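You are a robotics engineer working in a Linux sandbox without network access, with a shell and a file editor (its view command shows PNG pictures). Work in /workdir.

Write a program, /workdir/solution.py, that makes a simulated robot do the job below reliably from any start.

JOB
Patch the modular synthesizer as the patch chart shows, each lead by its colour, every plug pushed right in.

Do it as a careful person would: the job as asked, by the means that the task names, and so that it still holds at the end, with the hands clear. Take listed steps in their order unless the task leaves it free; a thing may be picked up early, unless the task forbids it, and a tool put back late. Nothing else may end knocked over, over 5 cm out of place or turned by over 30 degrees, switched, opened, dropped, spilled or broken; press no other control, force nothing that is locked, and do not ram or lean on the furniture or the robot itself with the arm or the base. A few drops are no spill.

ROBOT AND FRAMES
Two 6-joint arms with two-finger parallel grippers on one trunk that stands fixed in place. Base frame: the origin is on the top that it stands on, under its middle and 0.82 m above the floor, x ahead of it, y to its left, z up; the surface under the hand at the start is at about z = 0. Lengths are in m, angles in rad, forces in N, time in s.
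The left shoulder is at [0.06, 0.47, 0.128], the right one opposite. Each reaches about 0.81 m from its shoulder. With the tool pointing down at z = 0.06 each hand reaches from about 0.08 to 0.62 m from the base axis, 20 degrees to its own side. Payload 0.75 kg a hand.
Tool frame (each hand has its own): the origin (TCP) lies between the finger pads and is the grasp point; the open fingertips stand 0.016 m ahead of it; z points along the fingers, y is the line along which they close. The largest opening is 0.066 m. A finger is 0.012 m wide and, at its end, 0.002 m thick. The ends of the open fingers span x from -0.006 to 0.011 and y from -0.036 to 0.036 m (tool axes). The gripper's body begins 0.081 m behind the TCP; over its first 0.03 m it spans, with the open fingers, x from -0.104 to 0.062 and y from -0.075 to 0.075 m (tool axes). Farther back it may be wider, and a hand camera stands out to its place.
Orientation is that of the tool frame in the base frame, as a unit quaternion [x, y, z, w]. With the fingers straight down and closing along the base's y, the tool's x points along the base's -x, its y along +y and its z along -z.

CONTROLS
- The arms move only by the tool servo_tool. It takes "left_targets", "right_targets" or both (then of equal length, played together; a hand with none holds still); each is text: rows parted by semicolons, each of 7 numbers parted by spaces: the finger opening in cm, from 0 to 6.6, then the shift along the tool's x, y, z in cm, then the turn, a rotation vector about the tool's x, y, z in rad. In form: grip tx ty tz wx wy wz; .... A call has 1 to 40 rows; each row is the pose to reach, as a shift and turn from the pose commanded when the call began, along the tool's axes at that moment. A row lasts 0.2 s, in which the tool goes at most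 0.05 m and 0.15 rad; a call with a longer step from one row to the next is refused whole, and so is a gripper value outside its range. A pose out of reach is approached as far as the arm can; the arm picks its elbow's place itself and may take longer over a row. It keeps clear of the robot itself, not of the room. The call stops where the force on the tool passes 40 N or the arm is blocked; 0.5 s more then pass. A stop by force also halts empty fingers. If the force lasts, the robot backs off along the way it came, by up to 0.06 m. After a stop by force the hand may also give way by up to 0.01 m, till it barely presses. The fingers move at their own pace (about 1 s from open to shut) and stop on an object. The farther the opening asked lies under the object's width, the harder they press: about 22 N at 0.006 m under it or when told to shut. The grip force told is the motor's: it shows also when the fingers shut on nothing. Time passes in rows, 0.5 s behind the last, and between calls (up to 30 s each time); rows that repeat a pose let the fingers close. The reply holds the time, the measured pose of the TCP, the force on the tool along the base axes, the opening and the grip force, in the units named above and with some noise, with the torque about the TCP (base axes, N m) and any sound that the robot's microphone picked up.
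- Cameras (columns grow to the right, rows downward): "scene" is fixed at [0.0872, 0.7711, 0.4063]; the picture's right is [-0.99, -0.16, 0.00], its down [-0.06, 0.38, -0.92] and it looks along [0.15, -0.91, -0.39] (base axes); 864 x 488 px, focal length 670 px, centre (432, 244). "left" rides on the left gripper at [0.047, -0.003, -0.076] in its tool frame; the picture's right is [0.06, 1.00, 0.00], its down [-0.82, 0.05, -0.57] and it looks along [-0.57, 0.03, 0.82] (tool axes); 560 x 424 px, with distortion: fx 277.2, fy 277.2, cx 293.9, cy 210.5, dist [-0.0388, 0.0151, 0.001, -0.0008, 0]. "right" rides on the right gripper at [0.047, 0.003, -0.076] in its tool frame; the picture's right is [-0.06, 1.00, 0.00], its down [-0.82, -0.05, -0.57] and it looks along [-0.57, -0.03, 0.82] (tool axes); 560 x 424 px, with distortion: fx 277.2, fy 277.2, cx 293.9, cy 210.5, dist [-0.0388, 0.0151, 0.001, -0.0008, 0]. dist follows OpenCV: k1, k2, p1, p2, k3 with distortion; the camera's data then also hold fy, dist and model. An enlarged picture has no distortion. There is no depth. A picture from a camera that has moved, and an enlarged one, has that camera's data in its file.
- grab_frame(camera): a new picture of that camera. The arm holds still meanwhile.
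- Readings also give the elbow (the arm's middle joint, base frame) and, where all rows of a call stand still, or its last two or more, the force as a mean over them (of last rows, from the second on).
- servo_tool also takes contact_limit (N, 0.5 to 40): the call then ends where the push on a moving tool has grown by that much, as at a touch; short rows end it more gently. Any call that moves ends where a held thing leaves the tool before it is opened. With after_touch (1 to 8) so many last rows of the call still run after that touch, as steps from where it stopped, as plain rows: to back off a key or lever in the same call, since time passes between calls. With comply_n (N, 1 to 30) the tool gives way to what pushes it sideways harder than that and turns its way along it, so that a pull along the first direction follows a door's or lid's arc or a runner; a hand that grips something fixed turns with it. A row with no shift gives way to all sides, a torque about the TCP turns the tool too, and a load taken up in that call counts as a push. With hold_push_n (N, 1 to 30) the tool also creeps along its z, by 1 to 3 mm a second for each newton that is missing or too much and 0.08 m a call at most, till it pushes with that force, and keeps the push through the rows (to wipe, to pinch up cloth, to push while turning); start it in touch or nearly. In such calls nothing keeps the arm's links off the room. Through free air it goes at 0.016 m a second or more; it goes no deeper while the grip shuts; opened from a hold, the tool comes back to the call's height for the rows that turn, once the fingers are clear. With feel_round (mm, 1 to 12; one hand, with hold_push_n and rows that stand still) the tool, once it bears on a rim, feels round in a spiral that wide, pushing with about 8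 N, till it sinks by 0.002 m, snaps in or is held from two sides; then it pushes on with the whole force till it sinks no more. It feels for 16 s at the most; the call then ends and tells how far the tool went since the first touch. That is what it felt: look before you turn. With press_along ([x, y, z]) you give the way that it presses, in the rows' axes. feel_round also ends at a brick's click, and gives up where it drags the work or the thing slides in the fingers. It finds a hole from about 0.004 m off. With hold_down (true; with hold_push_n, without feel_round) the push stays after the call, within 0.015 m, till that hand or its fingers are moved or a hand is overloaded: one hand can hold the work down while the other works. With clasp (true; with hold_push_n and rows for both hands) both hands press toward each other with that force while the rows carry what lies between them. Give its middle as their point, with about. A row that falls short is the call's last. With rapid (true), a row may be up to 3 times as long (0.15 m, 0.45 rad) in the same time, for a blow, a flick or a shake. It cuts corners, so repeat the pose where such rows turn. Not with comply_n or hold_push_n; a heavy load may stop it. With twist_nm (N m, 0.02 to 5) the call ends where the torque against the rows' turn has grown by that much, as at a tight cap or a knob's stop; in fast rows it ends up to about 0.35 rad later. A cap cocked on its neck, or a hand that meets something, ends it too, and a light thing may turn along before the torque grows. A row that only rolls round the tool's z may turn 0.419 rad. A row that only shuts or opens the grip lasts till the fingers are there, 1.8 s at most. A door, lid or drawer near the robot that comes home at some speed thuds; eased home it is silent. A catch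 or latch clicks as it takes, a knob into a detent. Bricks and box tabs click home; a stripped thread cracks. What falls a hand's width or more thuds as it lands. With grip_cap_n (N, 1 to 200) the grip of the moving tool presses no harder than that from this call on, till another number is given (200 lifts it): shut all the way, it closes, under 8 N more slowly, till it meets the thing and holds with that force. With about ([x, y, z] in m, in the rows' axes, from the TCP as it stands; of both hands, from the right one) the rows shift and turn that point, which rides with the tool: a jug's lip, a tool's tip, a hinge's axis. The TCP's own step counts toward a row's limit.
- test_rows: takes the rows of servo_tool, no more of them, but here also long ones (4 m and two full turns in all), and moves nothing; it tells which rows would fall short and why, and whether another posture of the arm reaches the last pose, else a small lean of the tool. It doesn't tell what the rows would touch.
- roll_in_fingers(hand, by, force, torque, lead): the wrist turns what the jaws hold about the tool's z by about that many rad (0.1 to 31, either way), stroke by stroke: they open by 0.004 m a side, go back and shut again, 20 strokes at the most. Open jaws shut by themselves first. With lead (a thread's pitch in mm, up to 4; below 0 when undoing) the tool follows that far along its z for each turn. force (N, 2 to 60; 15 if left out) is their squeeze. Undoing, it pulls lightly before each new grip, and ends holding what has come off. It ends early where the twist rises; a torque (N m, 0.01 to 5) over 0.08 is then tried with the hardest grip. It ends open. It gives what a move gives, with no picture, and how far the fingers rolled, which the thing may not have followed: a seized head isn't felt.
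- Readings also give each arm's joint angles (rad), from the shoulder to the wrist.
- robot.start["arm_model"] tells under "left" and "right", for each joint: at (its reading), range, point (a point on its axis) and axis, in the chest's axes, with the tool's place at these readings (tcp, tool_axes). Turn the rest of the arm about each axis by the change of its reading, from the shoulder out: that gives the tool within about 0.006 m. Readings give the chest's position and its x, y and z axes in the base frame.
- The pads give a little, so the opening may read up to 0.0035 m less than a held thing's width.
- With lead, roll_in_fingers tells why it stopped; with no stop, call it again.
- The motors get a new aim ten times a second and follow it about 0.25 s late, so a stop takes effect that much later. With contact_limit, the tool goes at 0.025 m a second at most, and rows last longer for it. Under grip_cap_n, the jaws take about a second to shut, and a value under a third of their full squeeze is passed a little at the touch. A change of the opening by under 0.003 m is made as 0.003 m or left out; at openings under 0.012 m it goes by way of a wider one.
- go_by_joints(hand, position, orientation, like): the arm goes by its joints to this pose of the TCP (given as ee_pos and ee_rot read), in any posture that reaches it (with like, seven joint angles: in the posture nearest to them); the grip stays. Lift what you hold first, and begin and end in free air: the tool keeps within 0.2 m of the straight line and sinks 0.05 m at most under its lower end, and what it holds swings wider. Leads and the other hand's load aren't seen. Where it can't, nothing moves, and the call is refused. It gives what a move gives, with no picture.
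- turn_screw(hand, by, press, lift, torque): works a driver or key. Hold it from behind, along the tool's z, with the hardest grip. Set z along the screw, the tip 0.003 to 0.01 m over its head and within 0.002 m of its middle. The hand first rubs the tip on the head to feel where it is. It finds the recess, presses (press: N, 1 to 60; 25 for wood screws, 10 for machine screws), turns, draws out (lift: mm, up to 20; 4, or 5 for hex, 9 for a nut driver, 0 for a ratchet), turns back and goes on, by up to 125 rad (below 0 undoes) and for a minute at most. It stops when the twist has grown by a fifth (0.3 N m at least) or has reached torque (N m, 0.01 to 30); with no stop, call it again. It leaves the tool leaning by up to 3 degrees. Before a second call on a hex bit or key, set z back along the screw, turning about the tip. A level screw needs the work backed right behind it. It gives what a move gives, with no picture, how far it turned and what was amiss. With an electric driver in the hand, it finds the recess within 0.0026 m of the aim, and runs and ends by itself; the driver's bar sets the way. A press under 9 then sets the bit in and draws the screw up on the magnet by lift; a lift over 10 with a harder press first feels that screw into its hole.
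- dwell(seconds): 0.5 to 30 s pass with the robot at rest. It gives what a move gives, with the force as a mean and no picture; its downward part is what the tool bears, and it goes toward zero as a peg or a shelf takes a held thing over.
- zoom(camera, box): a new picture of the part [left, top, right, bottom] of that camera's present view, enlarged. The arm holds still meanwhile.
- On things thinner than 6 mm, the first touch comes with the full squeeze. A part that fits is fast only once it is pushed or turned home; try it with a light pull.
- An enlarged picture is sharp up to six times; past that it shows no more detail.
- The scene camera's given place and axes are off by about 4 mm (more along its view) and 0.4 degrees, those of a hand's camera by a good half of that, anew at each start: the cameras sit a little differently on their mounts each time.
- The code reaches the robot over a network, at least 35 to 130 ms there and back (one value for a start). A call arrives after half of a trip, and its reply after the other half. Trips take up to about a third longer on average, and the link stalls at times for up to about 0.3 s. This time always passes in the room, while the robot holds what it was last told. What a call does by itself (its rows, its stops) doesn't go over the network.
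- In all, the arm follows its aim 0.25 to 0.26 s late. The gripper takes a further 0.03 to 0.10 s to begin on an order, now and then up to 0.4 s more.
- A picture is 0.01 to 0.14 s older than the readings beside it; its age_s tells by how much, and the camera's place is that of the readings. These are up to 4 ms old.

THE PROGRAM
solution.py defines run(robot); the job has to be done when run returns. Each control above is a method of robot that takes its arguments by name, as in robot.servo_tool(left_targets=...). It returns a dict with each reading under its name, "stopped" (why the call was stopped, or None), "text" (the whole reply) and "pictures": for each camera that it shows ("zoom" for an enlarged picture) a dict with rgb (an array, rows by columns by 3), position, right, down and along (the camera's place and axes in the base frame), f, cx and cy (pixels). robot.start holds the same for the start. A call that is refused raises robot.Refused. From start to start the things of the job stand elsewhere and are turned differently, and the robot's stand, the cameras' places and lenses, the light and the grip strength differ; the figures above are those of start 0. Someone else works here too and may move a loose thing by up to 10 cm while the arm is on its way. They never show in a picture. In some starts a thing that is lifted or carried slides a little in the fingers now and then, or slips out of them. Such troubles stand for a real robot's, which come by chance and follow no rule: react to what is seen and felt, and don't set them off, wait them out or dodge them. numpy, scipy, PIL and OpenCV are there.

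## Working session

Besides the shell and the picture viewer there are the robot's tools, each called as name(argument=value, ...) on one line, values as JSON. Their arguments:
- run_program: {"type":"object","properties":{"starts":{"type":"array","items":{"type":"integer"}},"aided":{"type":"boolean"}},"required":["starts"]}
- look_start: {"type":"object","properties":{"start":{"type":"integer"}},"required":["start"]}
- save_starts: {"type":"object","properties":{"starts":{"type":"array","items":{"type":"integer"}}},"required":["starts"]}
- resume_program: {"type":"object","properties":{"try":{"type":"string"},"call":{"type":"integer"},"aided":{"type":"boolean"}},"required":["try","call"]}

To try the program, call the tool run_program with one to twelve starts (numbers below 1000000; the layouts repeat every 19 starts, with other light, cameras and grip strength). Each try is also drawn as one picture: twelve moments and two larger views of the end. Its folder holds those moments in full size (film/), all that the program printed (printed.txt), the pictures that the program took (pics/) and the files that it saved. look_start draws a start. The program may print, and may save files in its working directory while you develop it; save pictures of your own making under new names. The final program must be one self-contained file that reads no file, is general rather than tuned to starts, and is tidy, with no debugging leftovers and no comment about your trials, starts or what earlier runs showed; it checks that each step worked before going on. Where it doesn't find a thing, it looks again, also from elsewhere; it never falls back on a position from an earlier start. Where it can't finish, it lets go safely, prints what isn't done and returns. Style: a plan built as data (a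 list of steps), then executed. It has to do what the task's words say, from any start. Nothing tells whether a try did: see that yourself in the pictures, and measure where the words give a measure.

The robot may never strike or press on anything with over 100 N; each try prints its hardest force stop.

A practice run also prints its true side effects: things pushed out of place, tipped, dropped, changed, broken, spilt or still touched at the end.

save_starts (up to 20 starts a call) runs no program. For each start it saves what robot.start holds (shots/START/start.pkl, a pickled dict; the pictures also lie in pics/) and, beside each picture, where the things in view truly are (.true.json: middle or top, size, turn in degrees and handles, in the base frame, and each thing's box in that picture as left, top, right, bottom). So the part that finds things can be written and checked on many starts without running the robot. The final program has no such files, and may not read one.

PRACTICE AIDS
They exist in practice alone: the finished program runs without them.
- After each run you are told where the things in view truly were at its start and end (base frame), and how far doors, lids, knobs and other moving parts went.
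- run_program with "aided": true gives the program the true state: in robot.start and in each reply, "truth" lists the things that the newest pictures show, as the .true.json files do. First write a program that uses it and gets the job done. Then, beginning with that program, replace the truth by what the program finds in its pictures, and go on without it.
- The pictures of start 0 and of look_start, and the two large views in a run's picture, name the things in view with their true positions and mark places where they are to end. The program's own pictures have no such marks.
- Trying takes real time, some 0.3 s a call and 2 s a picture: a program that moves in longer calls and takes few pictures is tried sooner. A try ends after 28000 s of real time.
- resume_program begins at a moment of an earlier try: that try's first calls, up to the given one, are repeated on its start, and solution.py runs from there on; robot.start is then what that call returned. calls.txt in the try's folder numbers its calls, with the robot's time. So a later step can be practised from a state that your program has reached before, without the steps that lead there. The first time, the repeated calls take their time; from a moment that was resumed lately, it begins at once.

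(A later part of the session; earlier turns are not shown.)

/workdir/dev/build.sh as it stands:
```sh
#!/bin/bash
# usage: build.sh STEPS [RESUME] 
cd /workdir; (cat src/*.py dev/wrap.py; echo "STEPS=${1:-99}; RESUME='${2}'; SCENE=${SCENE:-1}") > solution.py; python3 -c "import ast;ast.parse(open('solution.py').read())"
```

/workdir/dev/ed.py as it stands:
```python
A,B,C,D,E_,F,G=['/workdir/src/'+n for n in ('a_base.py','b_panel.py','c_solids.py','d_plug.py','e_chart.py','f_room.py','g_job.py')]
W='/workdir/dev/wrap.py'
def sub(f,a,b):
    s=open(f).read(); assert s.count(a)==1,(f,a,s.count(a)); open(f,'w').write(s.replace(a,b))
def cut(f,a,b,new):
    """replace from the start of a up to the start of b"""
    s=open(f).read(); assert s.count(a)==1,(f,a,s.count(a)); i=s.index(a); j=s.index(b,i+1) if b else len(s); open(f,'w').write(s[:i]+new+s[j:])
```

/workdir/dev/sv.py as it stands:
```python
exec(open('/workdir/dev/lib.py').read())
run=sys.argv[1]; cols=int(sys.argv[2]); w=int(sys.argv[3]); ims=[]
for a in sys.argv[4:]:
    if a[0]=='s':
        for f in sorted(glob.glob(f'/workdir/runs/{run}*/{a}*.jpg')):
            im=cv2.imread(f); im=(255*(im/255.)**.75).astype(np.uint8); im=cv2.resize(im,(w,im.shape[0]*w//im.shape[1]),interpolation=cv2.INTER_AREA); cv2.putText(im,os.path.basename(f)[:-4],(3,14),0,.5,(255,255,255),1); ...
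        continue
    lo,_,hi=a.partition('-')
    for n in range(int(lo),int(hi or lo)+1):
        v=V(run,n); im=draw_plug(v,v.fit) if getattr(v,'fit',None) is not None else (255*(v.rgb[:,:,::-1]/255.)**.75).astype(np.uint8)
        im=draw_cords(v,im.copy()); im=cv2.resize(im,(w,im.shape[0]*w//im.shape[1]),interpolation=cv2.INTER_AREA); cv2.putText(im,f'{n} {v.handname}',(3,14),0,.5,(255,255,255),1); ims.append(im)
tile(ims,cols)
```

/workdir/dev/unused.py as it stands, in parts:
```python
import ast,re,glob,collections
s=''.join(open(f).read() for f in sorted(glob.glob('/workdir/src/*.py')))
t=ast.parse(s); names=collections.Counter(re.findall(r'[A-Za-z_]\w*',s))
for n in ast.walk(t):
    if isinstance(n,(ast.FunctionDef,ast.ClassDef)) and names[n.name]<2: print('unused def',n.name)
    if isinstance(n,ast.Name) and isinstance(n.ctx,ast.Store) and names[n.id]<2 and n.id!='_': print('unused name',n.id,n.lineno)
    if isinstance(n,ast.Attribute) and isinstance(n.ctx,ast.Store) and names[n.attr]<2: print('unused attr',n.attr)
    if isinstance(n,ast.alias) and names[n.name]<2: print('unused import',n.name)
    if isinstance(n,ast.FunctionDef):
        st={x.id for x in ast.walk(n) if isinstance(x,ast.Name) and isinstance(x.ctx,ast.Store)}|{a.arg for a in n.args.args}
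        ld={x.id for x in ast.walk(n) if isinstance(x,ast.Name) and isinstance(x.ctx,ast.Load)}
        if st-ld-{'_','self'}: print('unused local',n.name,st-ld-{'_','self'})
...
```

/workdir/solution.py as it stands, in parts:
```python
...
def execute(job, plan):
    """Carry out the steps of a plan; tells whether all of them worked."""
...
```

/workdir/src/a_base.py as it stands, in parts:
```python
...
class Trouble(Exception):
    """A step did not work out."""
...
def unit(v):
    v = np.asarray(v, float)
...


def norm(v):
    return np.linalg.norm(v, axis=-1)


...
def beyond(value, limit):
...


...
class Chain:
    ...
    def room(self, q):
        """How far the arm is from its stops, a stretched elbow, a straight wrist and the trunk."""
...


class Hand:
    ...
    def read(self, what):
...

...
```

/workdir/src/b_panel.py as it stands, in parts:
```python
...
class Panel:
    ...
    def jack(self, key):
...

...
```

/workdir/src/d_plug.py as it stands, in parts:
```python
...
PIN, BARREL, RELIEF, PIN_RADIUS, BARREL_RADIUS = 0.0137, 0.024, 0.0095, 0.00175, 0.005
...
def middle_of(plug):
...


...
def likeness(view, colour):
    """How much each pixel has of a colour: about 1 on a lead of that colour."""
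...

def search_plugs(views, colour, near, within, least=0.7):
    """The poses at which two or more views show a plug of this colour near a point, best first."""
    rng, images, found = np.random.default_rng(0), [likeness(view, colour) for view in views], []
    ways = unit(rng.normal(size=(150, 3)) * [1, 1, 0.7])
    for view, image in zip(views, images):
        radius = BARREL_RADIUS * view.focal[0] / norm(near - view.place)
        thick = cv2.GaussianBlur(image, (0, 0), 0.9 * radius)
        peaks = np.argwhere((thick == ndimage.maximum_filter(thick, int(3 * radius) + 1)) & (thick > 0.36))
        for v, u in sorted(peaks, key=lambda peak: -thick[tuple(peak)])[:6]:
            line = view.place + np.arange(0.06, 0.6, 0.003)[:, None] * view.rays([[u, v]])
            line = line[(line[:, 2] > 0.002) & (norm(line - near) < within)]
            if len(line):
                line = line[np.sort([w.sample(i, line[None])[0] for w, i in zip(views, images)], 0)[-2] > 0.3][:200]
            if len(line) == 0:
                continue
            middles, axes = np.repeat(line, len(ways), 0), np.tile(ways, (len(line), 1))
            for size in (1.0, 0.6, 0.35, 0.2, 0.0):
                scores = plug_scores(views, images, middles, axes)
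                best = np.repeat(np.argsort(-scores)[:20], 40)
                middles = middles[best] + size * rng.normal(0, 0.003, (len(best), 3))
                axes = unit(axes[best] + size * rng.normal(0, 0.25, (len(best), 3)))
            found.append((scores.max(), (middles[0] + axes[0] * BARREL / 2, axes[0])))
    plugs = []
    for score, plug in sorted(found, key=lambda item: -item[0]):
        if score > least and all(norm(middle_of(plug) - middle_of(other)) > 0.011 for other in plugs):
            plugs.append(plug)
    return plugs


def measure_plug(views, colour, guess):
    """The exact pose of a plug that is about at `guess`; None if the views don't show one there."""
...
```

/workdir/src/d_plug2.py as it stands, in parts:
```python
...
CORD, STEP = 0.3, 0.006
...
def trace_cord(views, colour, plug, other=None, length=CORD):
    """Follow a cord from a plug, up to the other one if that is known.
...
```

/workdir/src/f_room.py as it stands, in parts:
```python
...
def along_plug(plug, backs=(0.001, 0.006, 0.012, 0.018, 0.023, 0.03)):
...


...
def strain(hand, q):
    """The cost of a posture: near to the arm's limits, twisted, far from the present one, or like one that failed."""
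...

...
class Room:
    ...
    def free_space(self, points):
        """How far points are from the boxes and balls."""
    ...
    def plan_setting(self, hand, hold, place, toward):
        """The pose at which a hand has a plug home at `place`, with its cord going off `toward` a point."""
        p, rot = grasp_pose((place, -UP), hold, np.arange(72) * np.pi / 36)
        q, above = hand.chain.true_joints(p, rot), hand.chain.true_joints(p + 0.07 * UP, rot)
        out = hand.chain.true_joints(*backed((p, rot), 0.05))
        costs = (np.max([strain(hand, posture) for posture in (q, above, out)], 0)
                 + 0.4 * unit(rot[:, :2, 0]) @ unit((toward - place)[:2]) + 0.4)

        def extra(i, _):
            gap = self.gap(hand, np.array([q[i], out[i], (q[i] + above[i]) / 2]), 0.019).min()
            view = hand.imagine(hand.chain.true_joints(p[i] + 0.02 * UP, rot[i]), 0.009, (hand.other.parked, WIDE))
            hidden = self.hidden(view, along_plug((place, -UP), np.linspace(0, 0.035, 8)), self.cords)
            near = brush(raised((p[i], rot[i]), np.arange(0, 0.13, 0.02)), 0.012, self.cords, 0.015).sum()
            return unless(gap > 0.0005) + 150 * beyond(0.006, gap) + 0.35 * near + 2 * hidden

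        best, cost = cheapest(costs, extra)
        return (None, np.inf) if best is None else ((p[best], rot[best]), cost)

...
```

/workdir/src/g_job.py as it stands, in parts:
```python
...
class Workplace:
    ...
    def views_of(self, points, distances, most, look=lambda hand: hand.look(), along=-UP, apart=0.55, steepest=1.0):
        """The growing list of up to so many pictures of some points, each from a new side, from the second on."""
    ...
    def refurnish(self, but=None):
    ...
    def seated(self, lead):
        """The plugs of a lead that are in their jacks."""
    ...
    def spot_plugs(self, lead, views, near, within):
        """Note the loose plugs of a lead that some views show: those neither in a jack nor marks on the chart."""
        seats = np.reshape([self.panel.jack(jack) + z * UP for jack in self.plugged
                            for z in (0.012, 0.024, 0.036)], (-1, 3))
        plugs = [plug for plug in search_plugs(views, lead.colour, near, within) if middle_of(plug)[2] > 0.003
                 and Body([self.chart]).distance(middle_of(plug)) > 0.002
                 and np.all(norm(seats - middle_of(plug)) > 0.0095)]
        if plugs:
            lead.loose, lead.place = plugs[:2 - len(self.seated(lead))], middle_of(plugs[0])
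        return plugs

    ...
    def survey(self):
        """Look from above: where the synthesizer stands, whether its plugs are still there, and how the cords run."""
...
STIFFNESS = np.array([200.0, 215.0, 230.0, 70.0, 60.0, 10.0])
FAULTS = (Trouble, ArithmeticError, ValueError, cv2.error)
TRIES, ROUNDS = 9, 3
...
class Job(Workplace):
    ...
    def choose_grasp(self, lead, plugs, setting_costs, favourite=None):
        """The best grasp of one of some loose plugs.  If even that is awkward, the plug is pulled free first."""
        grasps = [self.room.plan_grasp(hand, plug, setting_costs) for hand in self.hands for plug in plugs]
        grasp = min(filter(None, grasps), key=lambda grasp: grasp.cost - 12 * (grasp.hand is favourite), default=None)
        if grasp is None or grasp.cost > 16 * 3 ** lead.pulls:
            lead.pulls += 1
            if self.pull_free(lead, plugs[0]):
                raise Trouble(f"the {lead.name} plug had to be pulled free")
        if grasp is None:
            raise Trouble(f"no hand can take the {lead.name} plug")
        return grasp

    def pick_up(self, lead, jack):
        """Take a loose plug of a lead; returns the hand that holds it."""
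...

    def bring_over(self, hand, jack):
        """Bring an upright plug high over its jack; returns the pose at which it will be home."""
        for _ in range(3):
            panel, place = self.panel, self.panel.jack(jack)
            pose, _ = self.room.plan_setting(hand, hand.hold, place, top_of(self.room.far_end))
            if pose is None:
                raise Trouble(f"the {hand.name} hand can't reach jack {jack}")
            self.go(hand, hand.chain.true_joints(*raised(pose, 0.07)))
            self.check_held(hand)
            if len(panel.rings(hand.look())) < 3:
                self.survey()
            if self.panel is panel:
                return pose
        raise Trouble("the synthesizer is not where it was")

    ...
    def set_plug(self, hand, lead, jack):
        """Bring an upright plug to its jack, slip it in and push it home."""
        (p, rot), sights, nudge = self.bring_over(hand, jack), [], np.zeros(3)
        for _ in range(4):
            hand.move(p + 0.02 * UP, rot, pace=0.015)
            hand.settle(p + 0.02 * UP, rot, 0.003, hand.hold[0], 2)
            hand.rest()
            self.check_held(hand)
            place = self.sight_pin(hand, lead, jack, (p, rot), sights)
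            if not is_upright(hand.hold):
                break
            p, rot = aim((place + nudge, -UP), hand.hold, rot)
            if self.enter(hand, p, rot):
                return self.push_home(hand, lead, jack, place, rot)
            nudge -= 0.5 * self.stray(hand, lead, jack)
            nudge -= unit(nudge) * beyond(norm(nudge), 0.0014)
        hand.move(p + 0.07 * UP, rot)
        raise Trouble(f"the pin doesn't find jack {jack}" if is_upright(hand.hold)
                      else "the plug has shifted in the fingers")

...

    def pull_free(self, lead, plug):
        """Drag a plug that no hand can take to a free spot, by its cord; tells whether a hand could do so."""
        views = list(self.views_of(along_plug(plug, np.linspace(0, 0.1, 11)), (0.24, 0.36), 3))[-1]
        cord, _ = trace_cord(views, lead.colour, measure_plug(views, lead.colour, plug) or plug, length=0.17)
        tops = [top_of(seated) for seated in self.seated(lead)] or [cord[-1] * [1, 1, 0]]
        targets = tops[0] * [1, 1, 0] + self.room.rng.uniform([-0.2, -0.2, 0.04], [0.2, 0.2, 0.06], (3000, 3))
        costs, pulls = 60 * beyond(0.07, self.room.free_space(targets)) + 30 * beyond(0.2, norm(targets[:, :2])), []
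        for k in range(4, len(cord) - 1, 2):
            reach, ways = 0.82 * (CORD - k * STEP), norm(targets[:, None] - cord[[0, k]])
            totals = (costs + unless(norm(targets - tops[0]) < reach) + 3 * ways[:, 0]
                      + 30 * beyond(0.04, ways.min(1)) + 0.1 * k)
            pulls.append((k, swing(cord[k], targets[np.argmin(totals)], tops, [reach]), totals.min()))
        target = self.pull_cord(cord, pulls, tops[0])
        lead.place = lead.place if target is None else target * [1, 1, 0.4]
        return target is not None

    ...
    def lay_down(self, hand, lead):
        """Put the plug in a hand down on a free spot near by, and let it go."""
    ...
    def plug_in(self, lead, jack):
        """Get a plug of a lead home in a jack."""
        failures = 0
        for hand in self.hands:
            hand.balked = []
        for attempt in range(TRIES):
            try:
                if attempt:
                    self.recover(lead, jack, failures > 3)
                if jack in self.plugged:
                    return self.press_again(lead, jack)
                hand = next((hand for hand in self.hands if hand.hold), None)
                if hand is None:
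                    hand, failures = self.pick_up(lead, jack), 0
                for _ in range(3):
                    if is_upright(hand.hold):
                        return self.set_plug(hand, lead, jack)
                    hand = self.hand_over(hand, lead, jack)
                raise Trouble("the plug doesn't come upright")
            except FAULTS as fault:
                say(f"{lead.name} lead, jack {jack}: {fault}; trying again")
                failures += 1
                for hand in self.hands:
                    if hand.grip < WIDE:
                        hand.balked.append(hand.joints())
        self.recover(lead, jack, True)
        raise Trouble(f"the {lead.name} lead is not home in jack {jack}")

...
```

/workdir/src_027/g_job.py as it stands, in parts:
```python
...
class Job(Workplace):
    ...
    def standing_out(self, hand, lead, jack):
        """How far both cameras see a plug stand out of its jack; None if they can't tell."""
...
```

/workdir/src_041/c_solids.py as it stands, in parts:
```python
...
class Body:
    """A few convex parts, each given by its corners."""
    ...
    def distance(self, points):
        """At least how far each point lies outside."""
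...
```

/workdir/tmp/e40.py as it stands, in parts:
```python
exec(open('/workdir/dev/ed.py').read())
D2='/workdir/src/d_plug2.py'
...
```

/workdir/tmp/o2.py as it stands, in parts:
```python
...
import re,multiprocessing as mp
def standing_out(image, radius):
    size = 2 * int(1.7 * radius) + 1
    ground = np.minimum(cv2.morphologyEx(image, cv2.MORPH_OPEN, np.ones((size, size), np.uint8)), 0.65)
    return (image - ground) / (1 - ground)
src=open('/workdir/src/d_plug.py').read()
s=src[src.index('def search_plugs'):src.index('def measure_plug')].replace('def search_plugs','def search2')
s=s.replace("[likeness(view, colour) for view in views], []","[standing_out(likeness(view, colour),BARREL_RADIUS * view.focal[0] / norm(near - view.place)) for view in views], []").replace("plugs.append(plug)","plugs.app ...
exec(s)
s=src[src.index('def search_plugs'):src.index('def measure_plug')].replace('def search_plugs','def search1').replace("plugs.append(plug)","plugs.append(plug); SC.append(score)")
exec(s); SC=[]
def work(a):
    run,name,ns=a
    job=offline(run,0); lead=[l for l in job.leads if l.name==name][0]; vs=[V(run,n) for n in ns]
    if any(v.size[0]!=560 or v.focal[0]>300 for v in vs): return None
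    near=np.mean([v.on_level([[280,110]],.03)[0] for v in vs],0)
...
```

```bash
cd /workdir; cat > tmp/e1.py <<'E'
exec(open('/workdir/dev/ed.py').read())
sub(D,'''def search_plugs(views, colour, near, within, least=0.7):
    """The poses at which two or more views show a plug of this colour near a point, best first."""
    rng, images, found = np.random.default_rng(0), [likeness(view, colour) for view in views], []
    ways = unit(rng.normal(size=(150, 3)) * [1, 1, 0.7])
    for view, image in zip(views, images):
        radius = BARREL_RADIUS * view.focal[0] / norm(near - view.place)
''','''def standing_out(image, radius):
    """A likeness less what is wider than a plug of so many pixels' radius: wood has the hue of an orange lead."""
    window = np.ones((2 * int(1.7 * radius) + 1,) * 2, np.uint8)
    ground = np.minimum(cv2.morphologyEx(image, cv2.MORPH_OPEN, window), 0.65)
    return (image - ground) / (1 - ground)


def search_plugs(views, colour, near, within, least=0.7):
    """The poses at which two or more views show a plug of this colour near a point, best first."""
    rng, radii = np.random.default_rng(0), [BARREL_RADIUS * view.focal[0] / norm(near - view.place) for view in views]
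    images = [standing_out(likeness(view, colour), radius) for view, radius in zip(views, radii)]
    ways, found = unit(rng.normal(size=(150, 3)) * [1, 1, 0.7]), []
    for view, image, radius in zip(views, images, radii):
''')
sub(G,'''                 and Body([self.chart]).distance(middle_of(plug)) > 0.002
''','''                 and Body([self.chart]).distance(middle_of(plug)) > min(0.3 * middle_of(plug)[2], 0.012)
''')
sub(F,'''        """The pose at which a hand has a plug home at `place`, with its cord going off `toward` a point."""
''','''        """The pose at which a hand has a plug home at `place`, with its cord going off `toward` a point.

        A hand that leans towards its own shoulder pushes askew, which may jam the pin.
        """
''')
sub(F,'''        costs = (np.max([strain(hand, posture) for posture in (q, above, out)], 0)
                 + 0.4 * unit(rot[:, :2, 0]) @ unit((toward - place)[:2]) + 0.4)
''','''        leans, inward = unit(rot[:, :2, 0]), unit((hand.chain.shoulder - place)[:2])
        costs = (np.max([strain(hand, posture) for posture in (q, above, out)], 0)
                 + 0.4 * leans @ unit((toward - place)[:2]) + 0.4 + 1.0 * (leans @ inward > 0.8))
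''')
sub(G,'''            lead.pulls += 1
            if self.pull_free(lead, plugs[0]):
''','''            lead.pulls += 1
            if self.pull_free(lead, self.cord_from(lead, plugs[0])):
''')
sub(G,'''    def pull_free(self, lead, plug):
        """Drag a plug that no hand can take to a free spot, by its cord; tells whether a hand could do so."""
        views = list(self.views_of(along_plug(plug, np.linspace(0, 0.1, 11)), (0.24, 0.36), 3))[-1]
        cord, _ = trace_cord(views, lead.colour, measure_plug(views, lead.colour, plug) or plug, length=0.17)
        tops =''','''    def cord_from(self, lead, plug):
        """The cord next to a loose plug."""
        views = list(self.views_of(along_plug(plug, np.linspace(0, 0.1, 11)), (0.24, 0.36), 3))[-1]
        return trace_cord(views, lead.colour, measure_plug(views, lead.colour, plug) or plug, length=0.17)[0]

    def loose_end(self, lead):
        """The same for a plug that can't be made out: the cord is followed from the plug in its jack."""
        views = list(self.views_of(lead.cord[::3], (0.28, 0.42), 4))[-1]
        lead.cord, _ = trace_cord(views, lead.colour, *self.seated(lead))
        self.refurnish()
        return lead.cord[:-30:-1]

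    def pull_free(self, lead, cord):
        """Drag a loose plug to a free spot by the cord next to it; tells whether a hand could do so."""
        tops =''')
sub(G,'''        failures = 0
        for hand in self.hands:
            hand.balked = []
''','''        failures = misses = 0
        for hand in self.hands:
            hand.balked = []
''')
sub(G,'''                if hand is None:
                    hand, failures = self.pick_up(lead, jack), 0
''','''                if hand is None:
                    misses += 1
                    if misses % 3 == 0 and self.seated(lead) and self.pull_free(lead, self.loose_end(lead)):
                        self.survey()
                    hand, failures, misses = self.pick_up(lead, jack), 0, 0
''')
sub(G,'''    def bring_over(self, hand, jack):''','''    def bring_over(self, hand, lead, jack):''')
sub(G,'''self.bring_over(hand, jack), []''','''self.bring_over(hand, lead, jack), []''')
sub(G,'''            if pose is None:
                raise Trouble(f"the {hand.name} hand can't reach jack {jack}")
''','''            if pose is None:
                self.lay_down(hand, lead)
                raise Trouble(f"the {hand.name} hand can't reach jack {jack}")
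''')
E
python3 tmp/e1.py && dev/build.sh && awk 'length>120' src/*.py; python3 dev/unused.py; grep -n "def plug_in" -A36 src/g_job.py
```

```text
unused import numpy
2439 lines; over 120: 0 max 120
705:    def plug_in(self, lead, jack):
706-        """Get a plug of a lead home in a jack."""
707-        failures = misses = 0
708-        for hand in self.hands:
709-            hand.balked = []
710-        for attempt in range(TRIES):
711-            try:
712-                if attempt:
713-                    self.recover(lead, jack, failures > 3)
714-                if jack in self.plugged:
715-                    return self.press_again(lead, jack)
716-                hand = next((hand for hand in self.hands if hand.hold), None)
717-                if hand is None:
718-                    misses += 1
719-                    if misses % 3 == 0 and self.seated(lead) and self.pull_free(lead, self.loose_end(lead)):
720-                        self.survey()
721-                    hand, failures, misses = self.pick_up(lead, jack), 0, 0
722-                for _ in range(3):
723-                    if is_upright(hand.hold):
724-                        return self.set_plug(hand, lead, jack)
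725-                    hand = self.hand_over(hand, lead, jack)
726-                raise Trouble("the plug doesn't come upright")
727-            except FAULTS as fault:
728-                say(f"{lead.name} lead, jack {jack}: {fault}; trying again")
729-                failures += 1
730-                for hand in self.hands:
731-                    if hand.grip < WIDE:
732-                        hand.balked.append(hand.joints())
733-        self.recover(lead, jack, True)
734-        raise Trouble(f"the {lead.name} lead is not home in jack {jack}")
735-
736-    def still_home(self, lead, jack):
737-        """Look closely at a plug that was home, and tell whether it still is."""
738-        try:
739-            plug = self.examine(lead, jack)
740-            if plug is None or plug[0][2] > PANEL_Z + HOME_WITHIN:
741-                self.home.discard(jack)
```

```bash
cd /workdir; python3 - <<'E'
exec(open('/workdir/dev/ed.py').read())
sub(G,"FAULTS = (Trouble, ArithmeticError, ValueError, cv2.error)","FAULTS = (Trouble, ArithmeticError, LookupError, TypeError, ValueError, cv2.error)")
E
dev/build.sh 10 /workdir/runs/041_start21/state09.pkl
```

```text
(no output)
```

resume_program(try="041_start21", call=1505)

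```text
start 21: the program ran to its end; ended at 2662 s after 115 calls; force stops 0; side effects: none; picture: runs/042_start21/film.png
truly, at the start (base frame, m): red patch lead middle [0.21, 0.31, 0.01]; red plug middle [0.189, 0.216, 0.013], turned 96.0 degrees; red plug middle [0.233, 0.216, 0.013], turned 54.0 degrees; yellow patch lead middle [0.215, -0.287, 0.01]; yellow plug middle [0.192, -0.193, 0.013], turned 108.0 degrees; yellow plug middle [0.236, -0.193, 0.013], turned 129.0 degrees; blue patch lead middle [0.302, 0.311, 0.01]; blue plug middle [0.281, 0.217, 0.013], turned 150.0 degrees; blue plug middle [0.325, 0.217, 0.013], turned 47.0 degrees; green patch lead middle [0.307, -0.286, 0.01]; green plug middle [0.284, -0.192, 0.013], turned 95.0 degrees; green plug middle [0.328, -0.192, 0.013], turned 97.0 degrees; purple patch lead middle [0.394, 0.312, 0.01]; purple plug middle [0.373, 0.218, 0.013], turned 98.0 degrees; purple plug middle [0.417, 0.218, 0.013], turned 138.0 degrees; orange patch lead middle [0.399, -0.285, 0.01]
truly, at the end (base frame, m): red patch lead middle [0.319, 0.11, 0.095]; red plug middle [0.302, 0.084, 0.064], turned 129.0 degrees; red plug middle [0.301, 0.132, 0.064], turned -45.0 degrees; yellow patch lead middle [0.331, 0.094, 0.101]; yellow plug middle [0.267, 0.132, 0.064], turned -86.0 degrees; yellow plug middle [0.302, 0.036, 0.064], turned 131.0 degrees; blue patch lead middle [0.309, 0.036, 0.112]; blue plug middle [0.303, -0.012, 0.064], turned 123.0 degrees; blue plug middle [0.234, 0.083, 0.064], turned -83.0 degrees; green patch lead middle [0.307, -0.286, 0.01]; green plug middle [0.284, -0.192, 0.013], turned 127.0 degrees; green plug middle [0.327, -0.192, 0.013], turned 40.0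 degrees; purple patch lead middle [0.309, -0.027, 0.101]; purple plug middle [0.269, -0.06, 0.064], turned -154.0 degrees; purple plug middle [0.269, -0.012, 0.064], turned 162.0 degrees; orange patch lead middle [0.245, -0.049, 0.087]
```

```bash
cd /workdir; grep -v "trace [rybp]" runs/042_start21/log.txt | cut -c1-200; python3 dev/sv.py 042_start21 3 560 s1
```

```text
[1505 2470s] STATE 9 call 1505
[1505 2470s] plug_in orange (3,2)
[1505 2470s] pick_up orange (3,2)
[1505 2470s] locate orange
[1512 2486s]  search orange [245,246] []
[1516 2496s]  search orange [245,246,247] [[302.0,-111.0,51.0],[-0.0,-0.0,-1.0],0.89),[287.0,-150.0,21.0],[0.9,-0.0,-0.5],0.56)]
[1516 2496s]  grasp left None {'left': (1.8),'right': (2.0)}
[1516 2496s]  grasp right ((7.4),'[11.8 0. 13.5][-90.  0.]',(0.009)) {'left': (1.8),'right': (2.0)}
[1523 2510s]  measure [249,248] ([ 287.4,-149.1, 16.1],[ 0.85,0.06,-0.53],'d',[-0.,1.2,-4.6],[0.65,0.73])
[1523 2510s]  grasp left None {'left': (1.8),'right': (2.0)}
[1523 2510s]  grasp right ((10.6),'[-14.1  0.  18.2][-75.  0.]',(0.015)) {'left': (1.8),'right': (2.0)}
[1534 2529s]  grip force 25.0
[1534 2529s]  close_on ('right','[-14.1  0.  18.2][-75.  0.]','w',0.009,'at',[ 276.,-161.8, 31.7],'z',[-0.09,0.83,-0.54],'err',[-0.4,0.1,-0. ])
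[1536 2530s] hand_over right orange (3,2)
[1545 2545s]  measure [250,251] ([444.4,-98.1,181.5],[0.97,0.16,0.17],'d',[-0.4,-0.9,-0.8],[0.98,0.77])
[1549 2550s]  grip force 24.6
[1549 2550s]  close_on ('left','[11.8 0. 11.5][-90.  0.]','w',0.0023,'at',[453.7,-86.9,188.9],'z',[ 0.25,-0.79,-0.56],'err',[ 0.7,0.,-0.9])
[1553 2554s] hand_over left orange (3,2)
[1562 2571s]  measure [252,253] ([395.9,-50.2,189.6],[ 0.41,0.34,-0.85],'d',[-0.1,0.2,1.1],[0.93,0.97])
[1570 2580s]  grip force 24.4
[1570 2580s]  close_on ('right','[ 8.8 0. 23.3][25. 0.]','w',0.009,'at',[387.,-58.3,210.8],'z',[-0.03,0.4,-0.91],'err',[-0.6,0.9,-0.4])
[1574 2584s] set_plug right orange (3,2)
[1585 2601s]  measure [255,256] ([232.9,-16.4,75.3],[-0.01,-0.05,-1. ],'d',[ 0.1,-1.4,0.3],[0.69,0.72])
[1585 2601s]  pin [255,256] False dtip [ 0.2 0.5 -0.2] [0.8 0.7] [0.6 1. ] shift [[0.6,0.5],[0.6,0.5]]
[1589 2612s]  measure [255,256,257] ([232.7,-16.6,75.5],[-0.02,-0.05,-1. ],'d',[-0.1,-1.6,0.5],[0.69,0.71,0.88])
[1589 2612s]  pin [255,256,257] True dtip [ 0.2 0.4 -0.1] [0.7 0.7 0.9] [0.6 1. 1. ] shift [[0.6,0.5],[0.6,0.5]]
[1589 2612s]  sight_pin ('right','[ 9.7 -0.7 22.4][27. -0.]')
[1592 2617s]  sink [234.1 -13.7 58. ] [234.1 -13.8 51.9]
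[1594 2620s]  push ((5.5),[0.1,-0.4,8.1]
[1594 2620s]  enter (True,(5.5),[0.1,-0.4,8.1],'x',[-0.45,-0.77,-0.46])
[1597 2623s]  push ((-0.6),[0.4,4.1,13.6]
[1600 2624s]  seat orange [258,259] 0.1
[1605 2628s]  seat orange [260,261] -0.5
[1606 2628s] survey
[1609 2640s]  route right survey 27 brush [(0,(1.2)),(1,(1.3)),(2,(1.0))] stretch 0
[1620 2662s]  place_panel (True,[286.9, 9.6, 6. ])
[1620 2662s]  trace orange [262,263,264] 2 0.26 zmax 103.7 mid [263. -74. 99.]
[1620 2662s] tidy
[1620 2662s] STATE 10 call 1620
```

View /workdir/tmp/m.png

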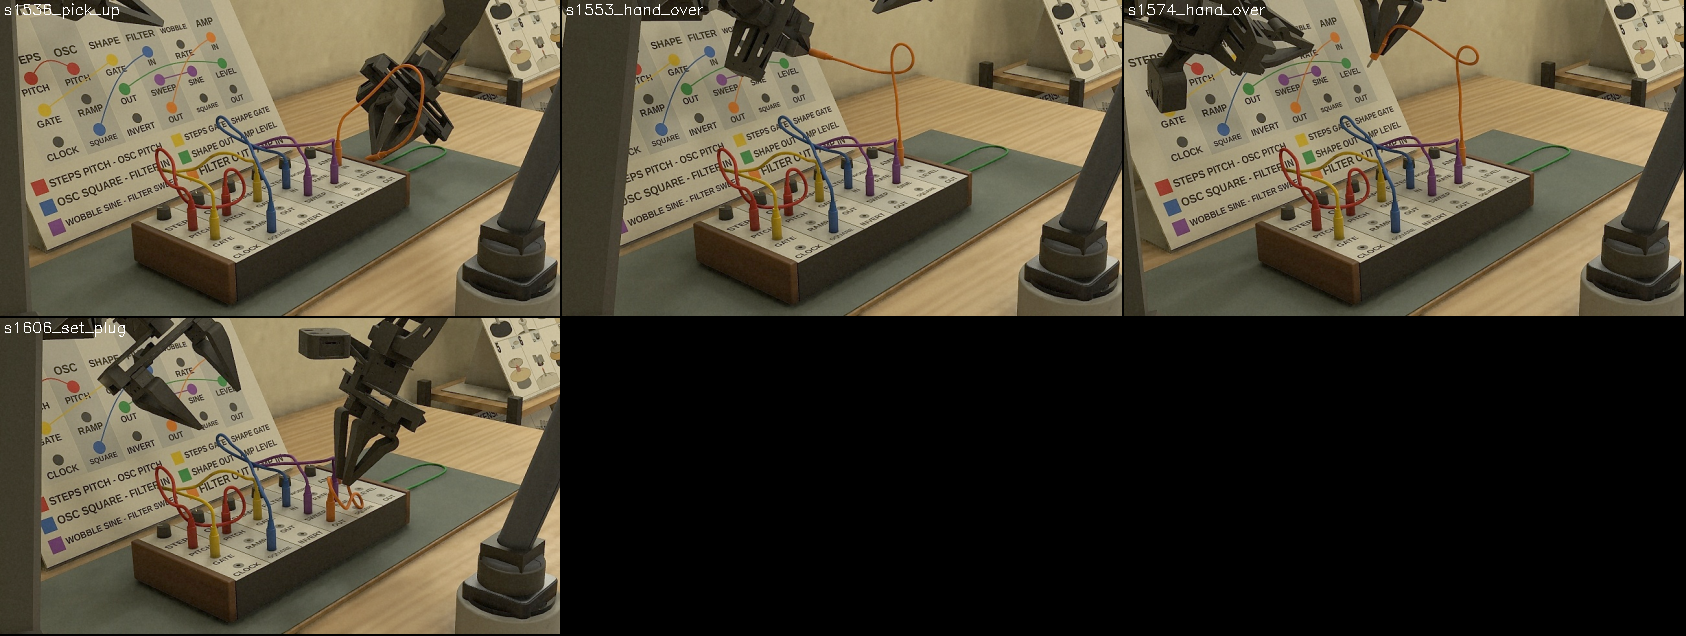

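```bash
cd /workdir; dev/build.sh 10 /workdir/runs/041_start21/state09.pkl; cat >> solution.py <<'E'
def experiment(job):
    lead=[l for l in job.leads if l.name=='orange'][0]
    n=[0]; f=job.locate
    def locate(lead):
        n[0]+=1
        if n[0]<3: raise Trouble('pretend not seen')
        return f(lead)
    job.locate=locate
    s=job.spot_plugs
    job.spot_plugs=lambda *a: s(*a) if n[0]>=2 and job.pulled else []
    job.pulled=False; p=job.pull_free
    def pf(*a):
        r=p(*a); job.pulled=True; return r
    job.pull_free=pf
    execute(job,[('plug_in',lead,(3,2)),('survey',)])
E
```

```text
(no output)
```

resume_program(try="041_start21", call=1505)

```text
start 21: the program ran to its end; ended at 2853 s after 212 calls; force stops 0; side effects: none; picture: runs/043_start21/film.png
truly, at the start (base frame, m): red patch lead middle [0.21, 0.31, 0.01]; red plug middle [0.189, 0.216, 0.013], turned 96.0 degrees; red plug middle [0.233, 0.216, 0.013], turned 54.0 degrees; yellow patch lead middle [0.215, -0.287, 0.01]; yellow plug middle [0.192, -0.193, 0.013], turned 108.0 degrees; yellow plug middle [0.236, -0.193, 0.013], turned 129.0 degrees; blue patch lead middle [0.302, 0.311, 0.01]; blue plug middle [0.281, 0.217, 0.013], turned 150.0 degrees; blue plug middle [0.325, 0.217, 0.013], turned 47.0 degrees; green patch lead middle [0.307, -0.286, 0.01]; green plug middle [0.284, -0.192, 0.013], turned 95.0 degrees; green plug middle [0.328, -0.192, 0.013], turned 97.0 degrees; purple patch lead middle [0.394, 0.312, 0.01]; purple plug middle [0.373, 0.218, 0.013], turned 98.0 degrees; purple plug middle [0.417, 0.218, 0.013], turned 138.0 degrees; orange patch lead middle [0.399, -0.285, 0.01]
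truly, at the end (base frame, m): red patch lead middle [0.319, 0.11, 0.095]; red plug middle [0.302, 0.084, 0.064], turned 129.0 degrees; red plug middle [0.301, 0.132, 0.064], turned -45.0 degrees; yellow patch lead middle [0.331, 0.094, 0.101]; yellow plug middle [0.267, 0.132, 0.064], turned -86.0 degrees; yellow plug middle [0.302, 0.036, 0.064], turned 131.0 degrees; blue patch lead middle [0.309, 0.036, 0.112]; blue plug middle [0.303, -0.012, 0.064], turned 123.0 degrees; blue plug middle [0.234, 0.083, 0.064], turned -83.0 degrees; green patch lead middle [0.308, -0.291, 0.01]; green plug middle [0.279, -0.204, 0.013], turned 8.0 degrees; green plug middle [0.327, -0.192, 0.013], turned 122.0 degrees; purple patch lead middle [0.309, -0.027, 0.101]; purple plug middle [0.269, -0.06, 0.064], turned -154.0 degrees; purple plug middle [0.269, -0.012, 0.064], turned 162.0 degrees; orange patch lead middle [0.261, -0.07, 0.133]
orange lead, jack (3, 2): pretend not seen; trying again
orange lead, jack (3, 2): pretend not seen; trying again
orange lead, jack (3, 2): the right hand has no plug in its fingers; trying again
```

```bash
cd /workdir; grep -v "trace [rybp]" runs/043_start21/log.txt | cut -c1-200; python3 dev/sv.py 043_start21 3 560 s1
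```

```text
[1505 2470s] plug_in orange (3,2)
[1505 2470s] pick_up orange (3,2)
[1505 2470s] SAY orange lead,jack (3,2): pretend not seen; trying again
[1505 2470s] recover orange (3,2)
[1505 2470s] survey
[1514 2482s]  place_panel (True,[286.9, 9.6, 6. ])
[1514 2482s]  trace orange [245,246,247] 1 0.54 zmax 157.5 mid [ 206. -169. 152.]
[1517 2490s]  trace orange [245,246,247,248] 1 0.54 zmax 160.5 mid [ 210. -169. 155.]
[1520 2494s]  trace orange [245,246,247,248,249] 1 0.57 zmax 158.2 mid [ 208. -170. 152.]
[1520 2494s] pick_up orange (3,2)
[1520 2494s] SAY orange lead,jack (3,2): pretend not seen; trying again
[1520 2494s] recover orange (3,2)
[1520 2494s] survey
[1529 2508s]  place_panel (True,[286.9, 9.6, 6. ])
[1529 2508s]  trace orange [250,251,252] 1 0.55 zmax 158.4 mid [ 207. -167. 153.]
[1532 2515s]  trace orange [250,251,252,253] 1 0.48 zmax 160.0 mid [ 207. -167. 154.]
[1535 2521s]  trace orange [250,251,252,253,254] 1 0.45 zmax 159.9 mid [ 208. -170. 153.]
[1548 2540s]  trace orange [255,256,257,258] 1 0.62 zmax 159.2 mid [ 208. -170. 152.]
[1548 2540s] pull_free orange
[1550 2549s]  route right pull_cord 33 brush [(29,(0.9))] stretch 0
[1556 2566s]  cord width right 0.002 25.0 [ 230. -159.2  65.5] [ 0.07 0.77 -0.64]
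[1557 2567s]  cord width right 0.0031 2.9 [ 230. -159.  65.4] [ 0.07 0.77 -0.64]
[1559 2572s]  cord end (0.0031,2.8)
[1560 2576s]  pull_cord [ 268.1 -215.6  40.1]
[1561 2576s] survey
[1572 2601s]  place_panel (True,[286.9, 9.6, 6. ])
[1572 2601s]  search orange [259,260,261] []
[1572 2601s]  trace orange [259,260,261] 1 0.6 zmax 151.2 mid [ 219. -184. 138.]
[1576 2614s]  search orange [259,260,261,262] [[292.0,-152.0,20.0],[0.6,0.7,-0.4],0.56),[302.0,-111.0,52.0],[-0.0,-0.1,-1.0],0.71)]
[1576 2614s]  trace orange [259,260,261,262] 2 0.59 zmax 159.8 mid [ 223. -185. 153.]
[1576 2614s] pick_up orange (3,2)
[1576 2614s]  grasp left None {'left': (1.7),'right': (2.1)}
[1576 2614s]  grasp right ((6.2),'[-8. 0. 18.][-60.  0.]',(0.024)) {'left': (1.7),'right': (2.1)}
[1584 2634s]  measure [264,263] ([ 290.2,-153.2, 16.6],[ 0.46,0.69,-0.56],'d',[-1.9,-1.1,-4. ],[0.93,0.98])
[1584 2634s]  grasp left None {'left': (1.7),'right': (2.1)}
[1584 2634s]  grasp right ((4.7),'[10.9 0. 22.1][36. 0.]',(0.024)) {'left': (1.7),'right': (2.1)}
[1594 2658s]  settle right False [1.1,-4.8,18.0] [0.7 1.6 3.3]
[1595 2659s]  miss right [0.3 1.9 3.4] [-0.4,-3.3,13.7]
[1598 2662s]  settle right False [-0.7,-2.0,21.0] [0.2 2.3 2.9]
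[1599 2662s]  miss right [0.8 2.7 3.4] [0.9,-3.5,15.0]
[1601 2664s]  settle right True [0.3,2.2,22.4] [0.2 2.1 2.7]
[1602 2665s]  miss right [0.2 2.2 3. ] [-0.3,-2.2,18.6]
[1603 2666s]  grip force 18.2
[1603 2666s] SAY orange lead,jack (3,2): the right hand has no plug in its fingers; trying again
[1603 2666s] recover orange (3,2)
[1606 2670s] survey
[1619 2697s]  place_panel (True,[286.9, 9.6, 6. ])
[1619 2697s]  search orange [265,266,267] [[286.0,-150.0,20.0],[0.9,0.3,-0.3],0.56),[303.0,-111.0,50.0],[0.0,-0.1,-1.0],0.79)]
[1619 2697s]  trace orange [265,266,267] 2 0.62 zmax 152.7 mid [ 201. -152. 143.]
[1619 2697s] pick_up orange (3,2)
[1619 2697s]  grasp left None {'left': (1.7),'right': (1.9)}
[1619 2697s]  grasp right ((7.6),'[-14.1  0.  18.2][-75.  0.]',(0.015)) {'left': (1.7),'right': (1.9)}
[1627 2722s]  measure [269,268] ([ 285.9,-148.8, 14.4],[ 0.89,0.28,-0.37],'d',[-0.1,0.8,-5.3],[0.77,0.92])
[1627 2722s]  grasp left None {'left': (1.7),'right': (1.9)}
[1627 2722s]  grasp right ((8.4),'[-14.1  0.  18.2][-75.  0.]',(0.015)) {'left': (1.7),'right': (1.9)}
[1634 2735s]  grip force 25.1
[1634 2735s]  close_on ('right','[-14.1  0.  18.2][-75.  0.]','w',0.009,'at',[ 275.,-162.4, 30.3],'z',[-0.22,0.65,-0.73],'err',[-1.2,-0.2,0. ])
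[1636 2736s] hand_over right orange (3,2)
[1645 2750s]  measure [270,271] ([346.8,-33.3,177.1],[0.26,0.93,0.24],'d',[-0.1,-0.4,-0.5],[0.9,0.73])
[1650 2756s]  grip force 25.0
[1650 2756s]  close_on ('left','[10.6 0. 15.8][-120.  0.]','w',0.0023,'at',[345.9,-16.8,186.3],'z',[ 0.49,-0.47,-0.73],'err',[ 0.6,0.4,-0.7])
[1654 2759s] hand_over left orange (3,2)
[1663 2774s]  measure [272,273] ([343.5,-13.8,268.4],[-0.25,0.95,-0.19],'d',[ 0.8,-1.1,2.6],[0.95,0.78])
[1670 2781s]  grip force 25.3
[1670 2781s]  close_on ('right','[ 8.8 0. 23.3][25. 0.]','w',0.009,'at',[350.,-37.6,275.1],'z',[-0.26,0.8,-0.55],'err',[ 0.1,-0.4,0.7])
[1674 2785s] set_plug right orange (3,2)
[1685 2806s]  measure [275,276] ([231.2,-14.,71.5],[-0.09,-0.15,-0.98],'d',[ 0.6,-0.1,-2.5],[0.75,0.63])
[1685 2806s]  pin [275,276] True dtip [ 1.8 3.1 -0.3] [0.8 0.8] [0.8 1. ] shift [[0.3,0.2],[0.3,0.2]]
[1685 2806s]  sight_pin ('right','[ 9. -0.6 26. ][24. 0.]')
[1690 2814s]  sink [234.1 -13.8 58.8] [233.9 -14.1 51.6]
[1692 2816s]  push ((5.9),[-0.5,1.7,7.1]
[1692 2816s]  enter (True,(5.9),[-0.5,1.7,7.1],'x',[-0.45,-0.79,-0.41])
[1696 2821s]  push ((-0.4),[0.6,3.5,15.3]
[1699 2822s]  seat orange [277,278] -0.1
[1704 2825s]  seat orange [279,280] -0.0
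[1705 2825s] survey
[1705 2825s]  route right survey 28 brush [(0,(2.5)),(1,(1.2)),(2,(1.1))] stretch 0
[1717 2853s]  place_panel (True,[286.9, 9.6, 6. ])
[1717 2853s]  trace orange [281,282,283] 2 0.48 zmax 157.0 mid [223. -90. 145.]
```

View /workdir/tmp/m.png

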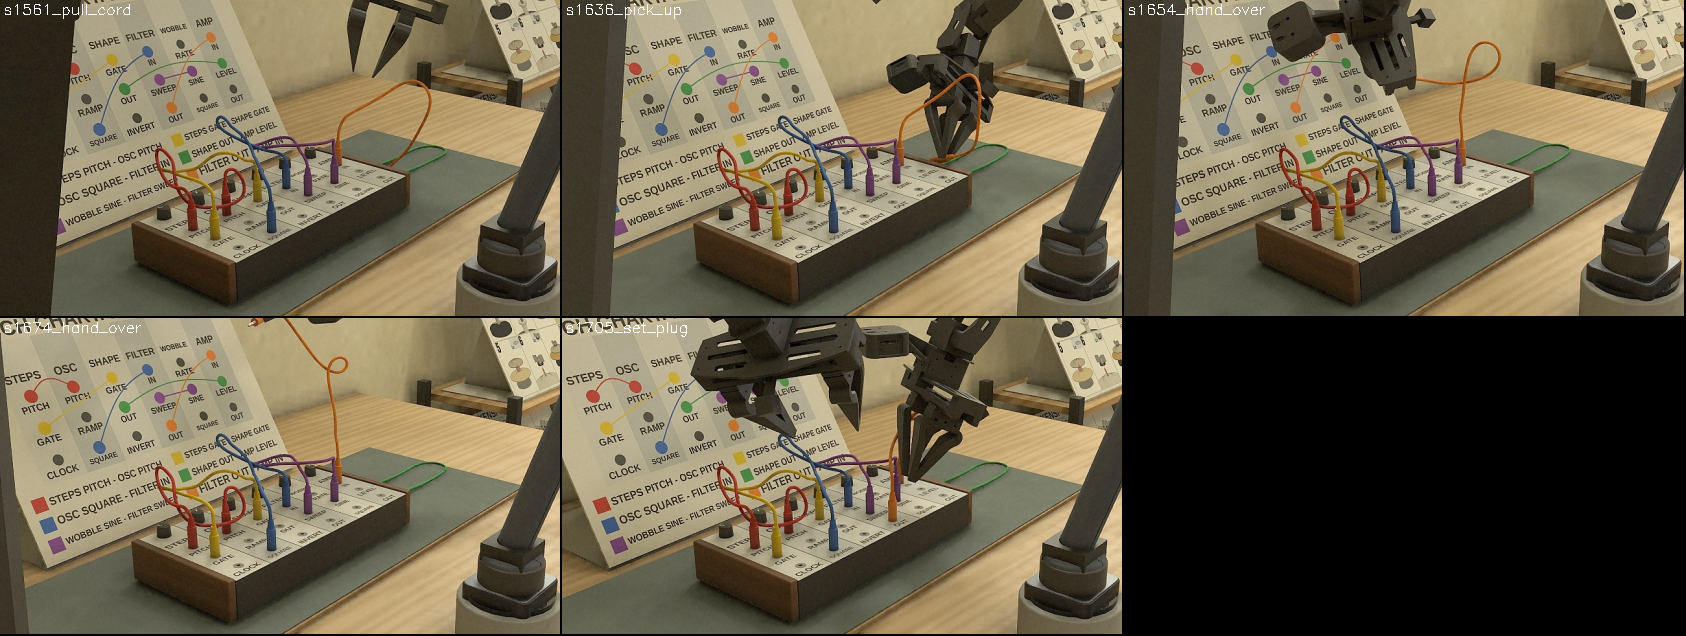

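```bash
cd /workdir; python3 - <<'E'
exec(open('/workdir/dev/ed.py').read())
sub(G,'''        costs, pulls = 60 * beyond(0.07, self.room.free_space(targets)) + 30 * beyond(0.2, norm(targets[:, :2])), []
''','''        free, costs, pulls = self.room.free_space(targets), 30 * beyond(0.2, norm(targets[:, :2])), []
''')
sub(G,'''                      + 30 * beyond(0.04, ways.min(1)) + 0.1 * k)
''','''                      + 60 * beyond(0.055 + 0.7 * k * STEP, free) + 30 * beyond(0.04, ways.min(1)) + 0.1 * k)
''')
E
grep -n "def pull_free" -A16 src/g_job.py; cp -r src src_044; dev/build.sh
```

```text
612:    def pull_free(self, lead, cord):
613-        """Drag a loose plug to a free spot by the cord next to it; tells whether a hand could do so."""
614-        tops = [top_of(seated) for seated in self.seated(lead)] or [cord[-1] * [1, 1, 0]]
615-        targets = tops[0] * [1, 1, 0] + self.room.rng.uniform([-0.2, -0.2, 0.04], [0.2, 0.2, 0.06], (3000, 3))
616-        free, costs, pulls = self.room.free_space(targets), 30 * beyond(0.2, norm(targets[:, :2])), []
617-        for k in range(4, len(cord) - 1, 2):
618-            reach, ways = 0.82 * (CORD - k * STEP), norm(targets[:, None] - cord[[0, k]])
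619-            totals = (costs + unless(norm(targets - tops[0]) < reach) + 3 * ways[:, 0]
620-                      + 60 * beyond(0.055 + 0.7 * k * STEP, free) + 30 * beyond(0.04, ways.min(1)) + 0.1 * k)
621-            pulls.append((k, swing(cord[k], targets[np.argmin(totals)], tops, [reach]), totals.min()))
622-        target = self.pull_cord(cord, pulls, tops[0])
623-        lead.place = lead.place if target is None else target * [1, 1, 0.4]
624-        return target is not None
625-
626-    def dress(self, lead, places):
627-        """Bend the loop of a finished lead over, so that it lies low and away from some places."""
628-        tops, s = lead.cord[[0, -1]], np.linspace(0, 1, 12)[:, None, None]
```

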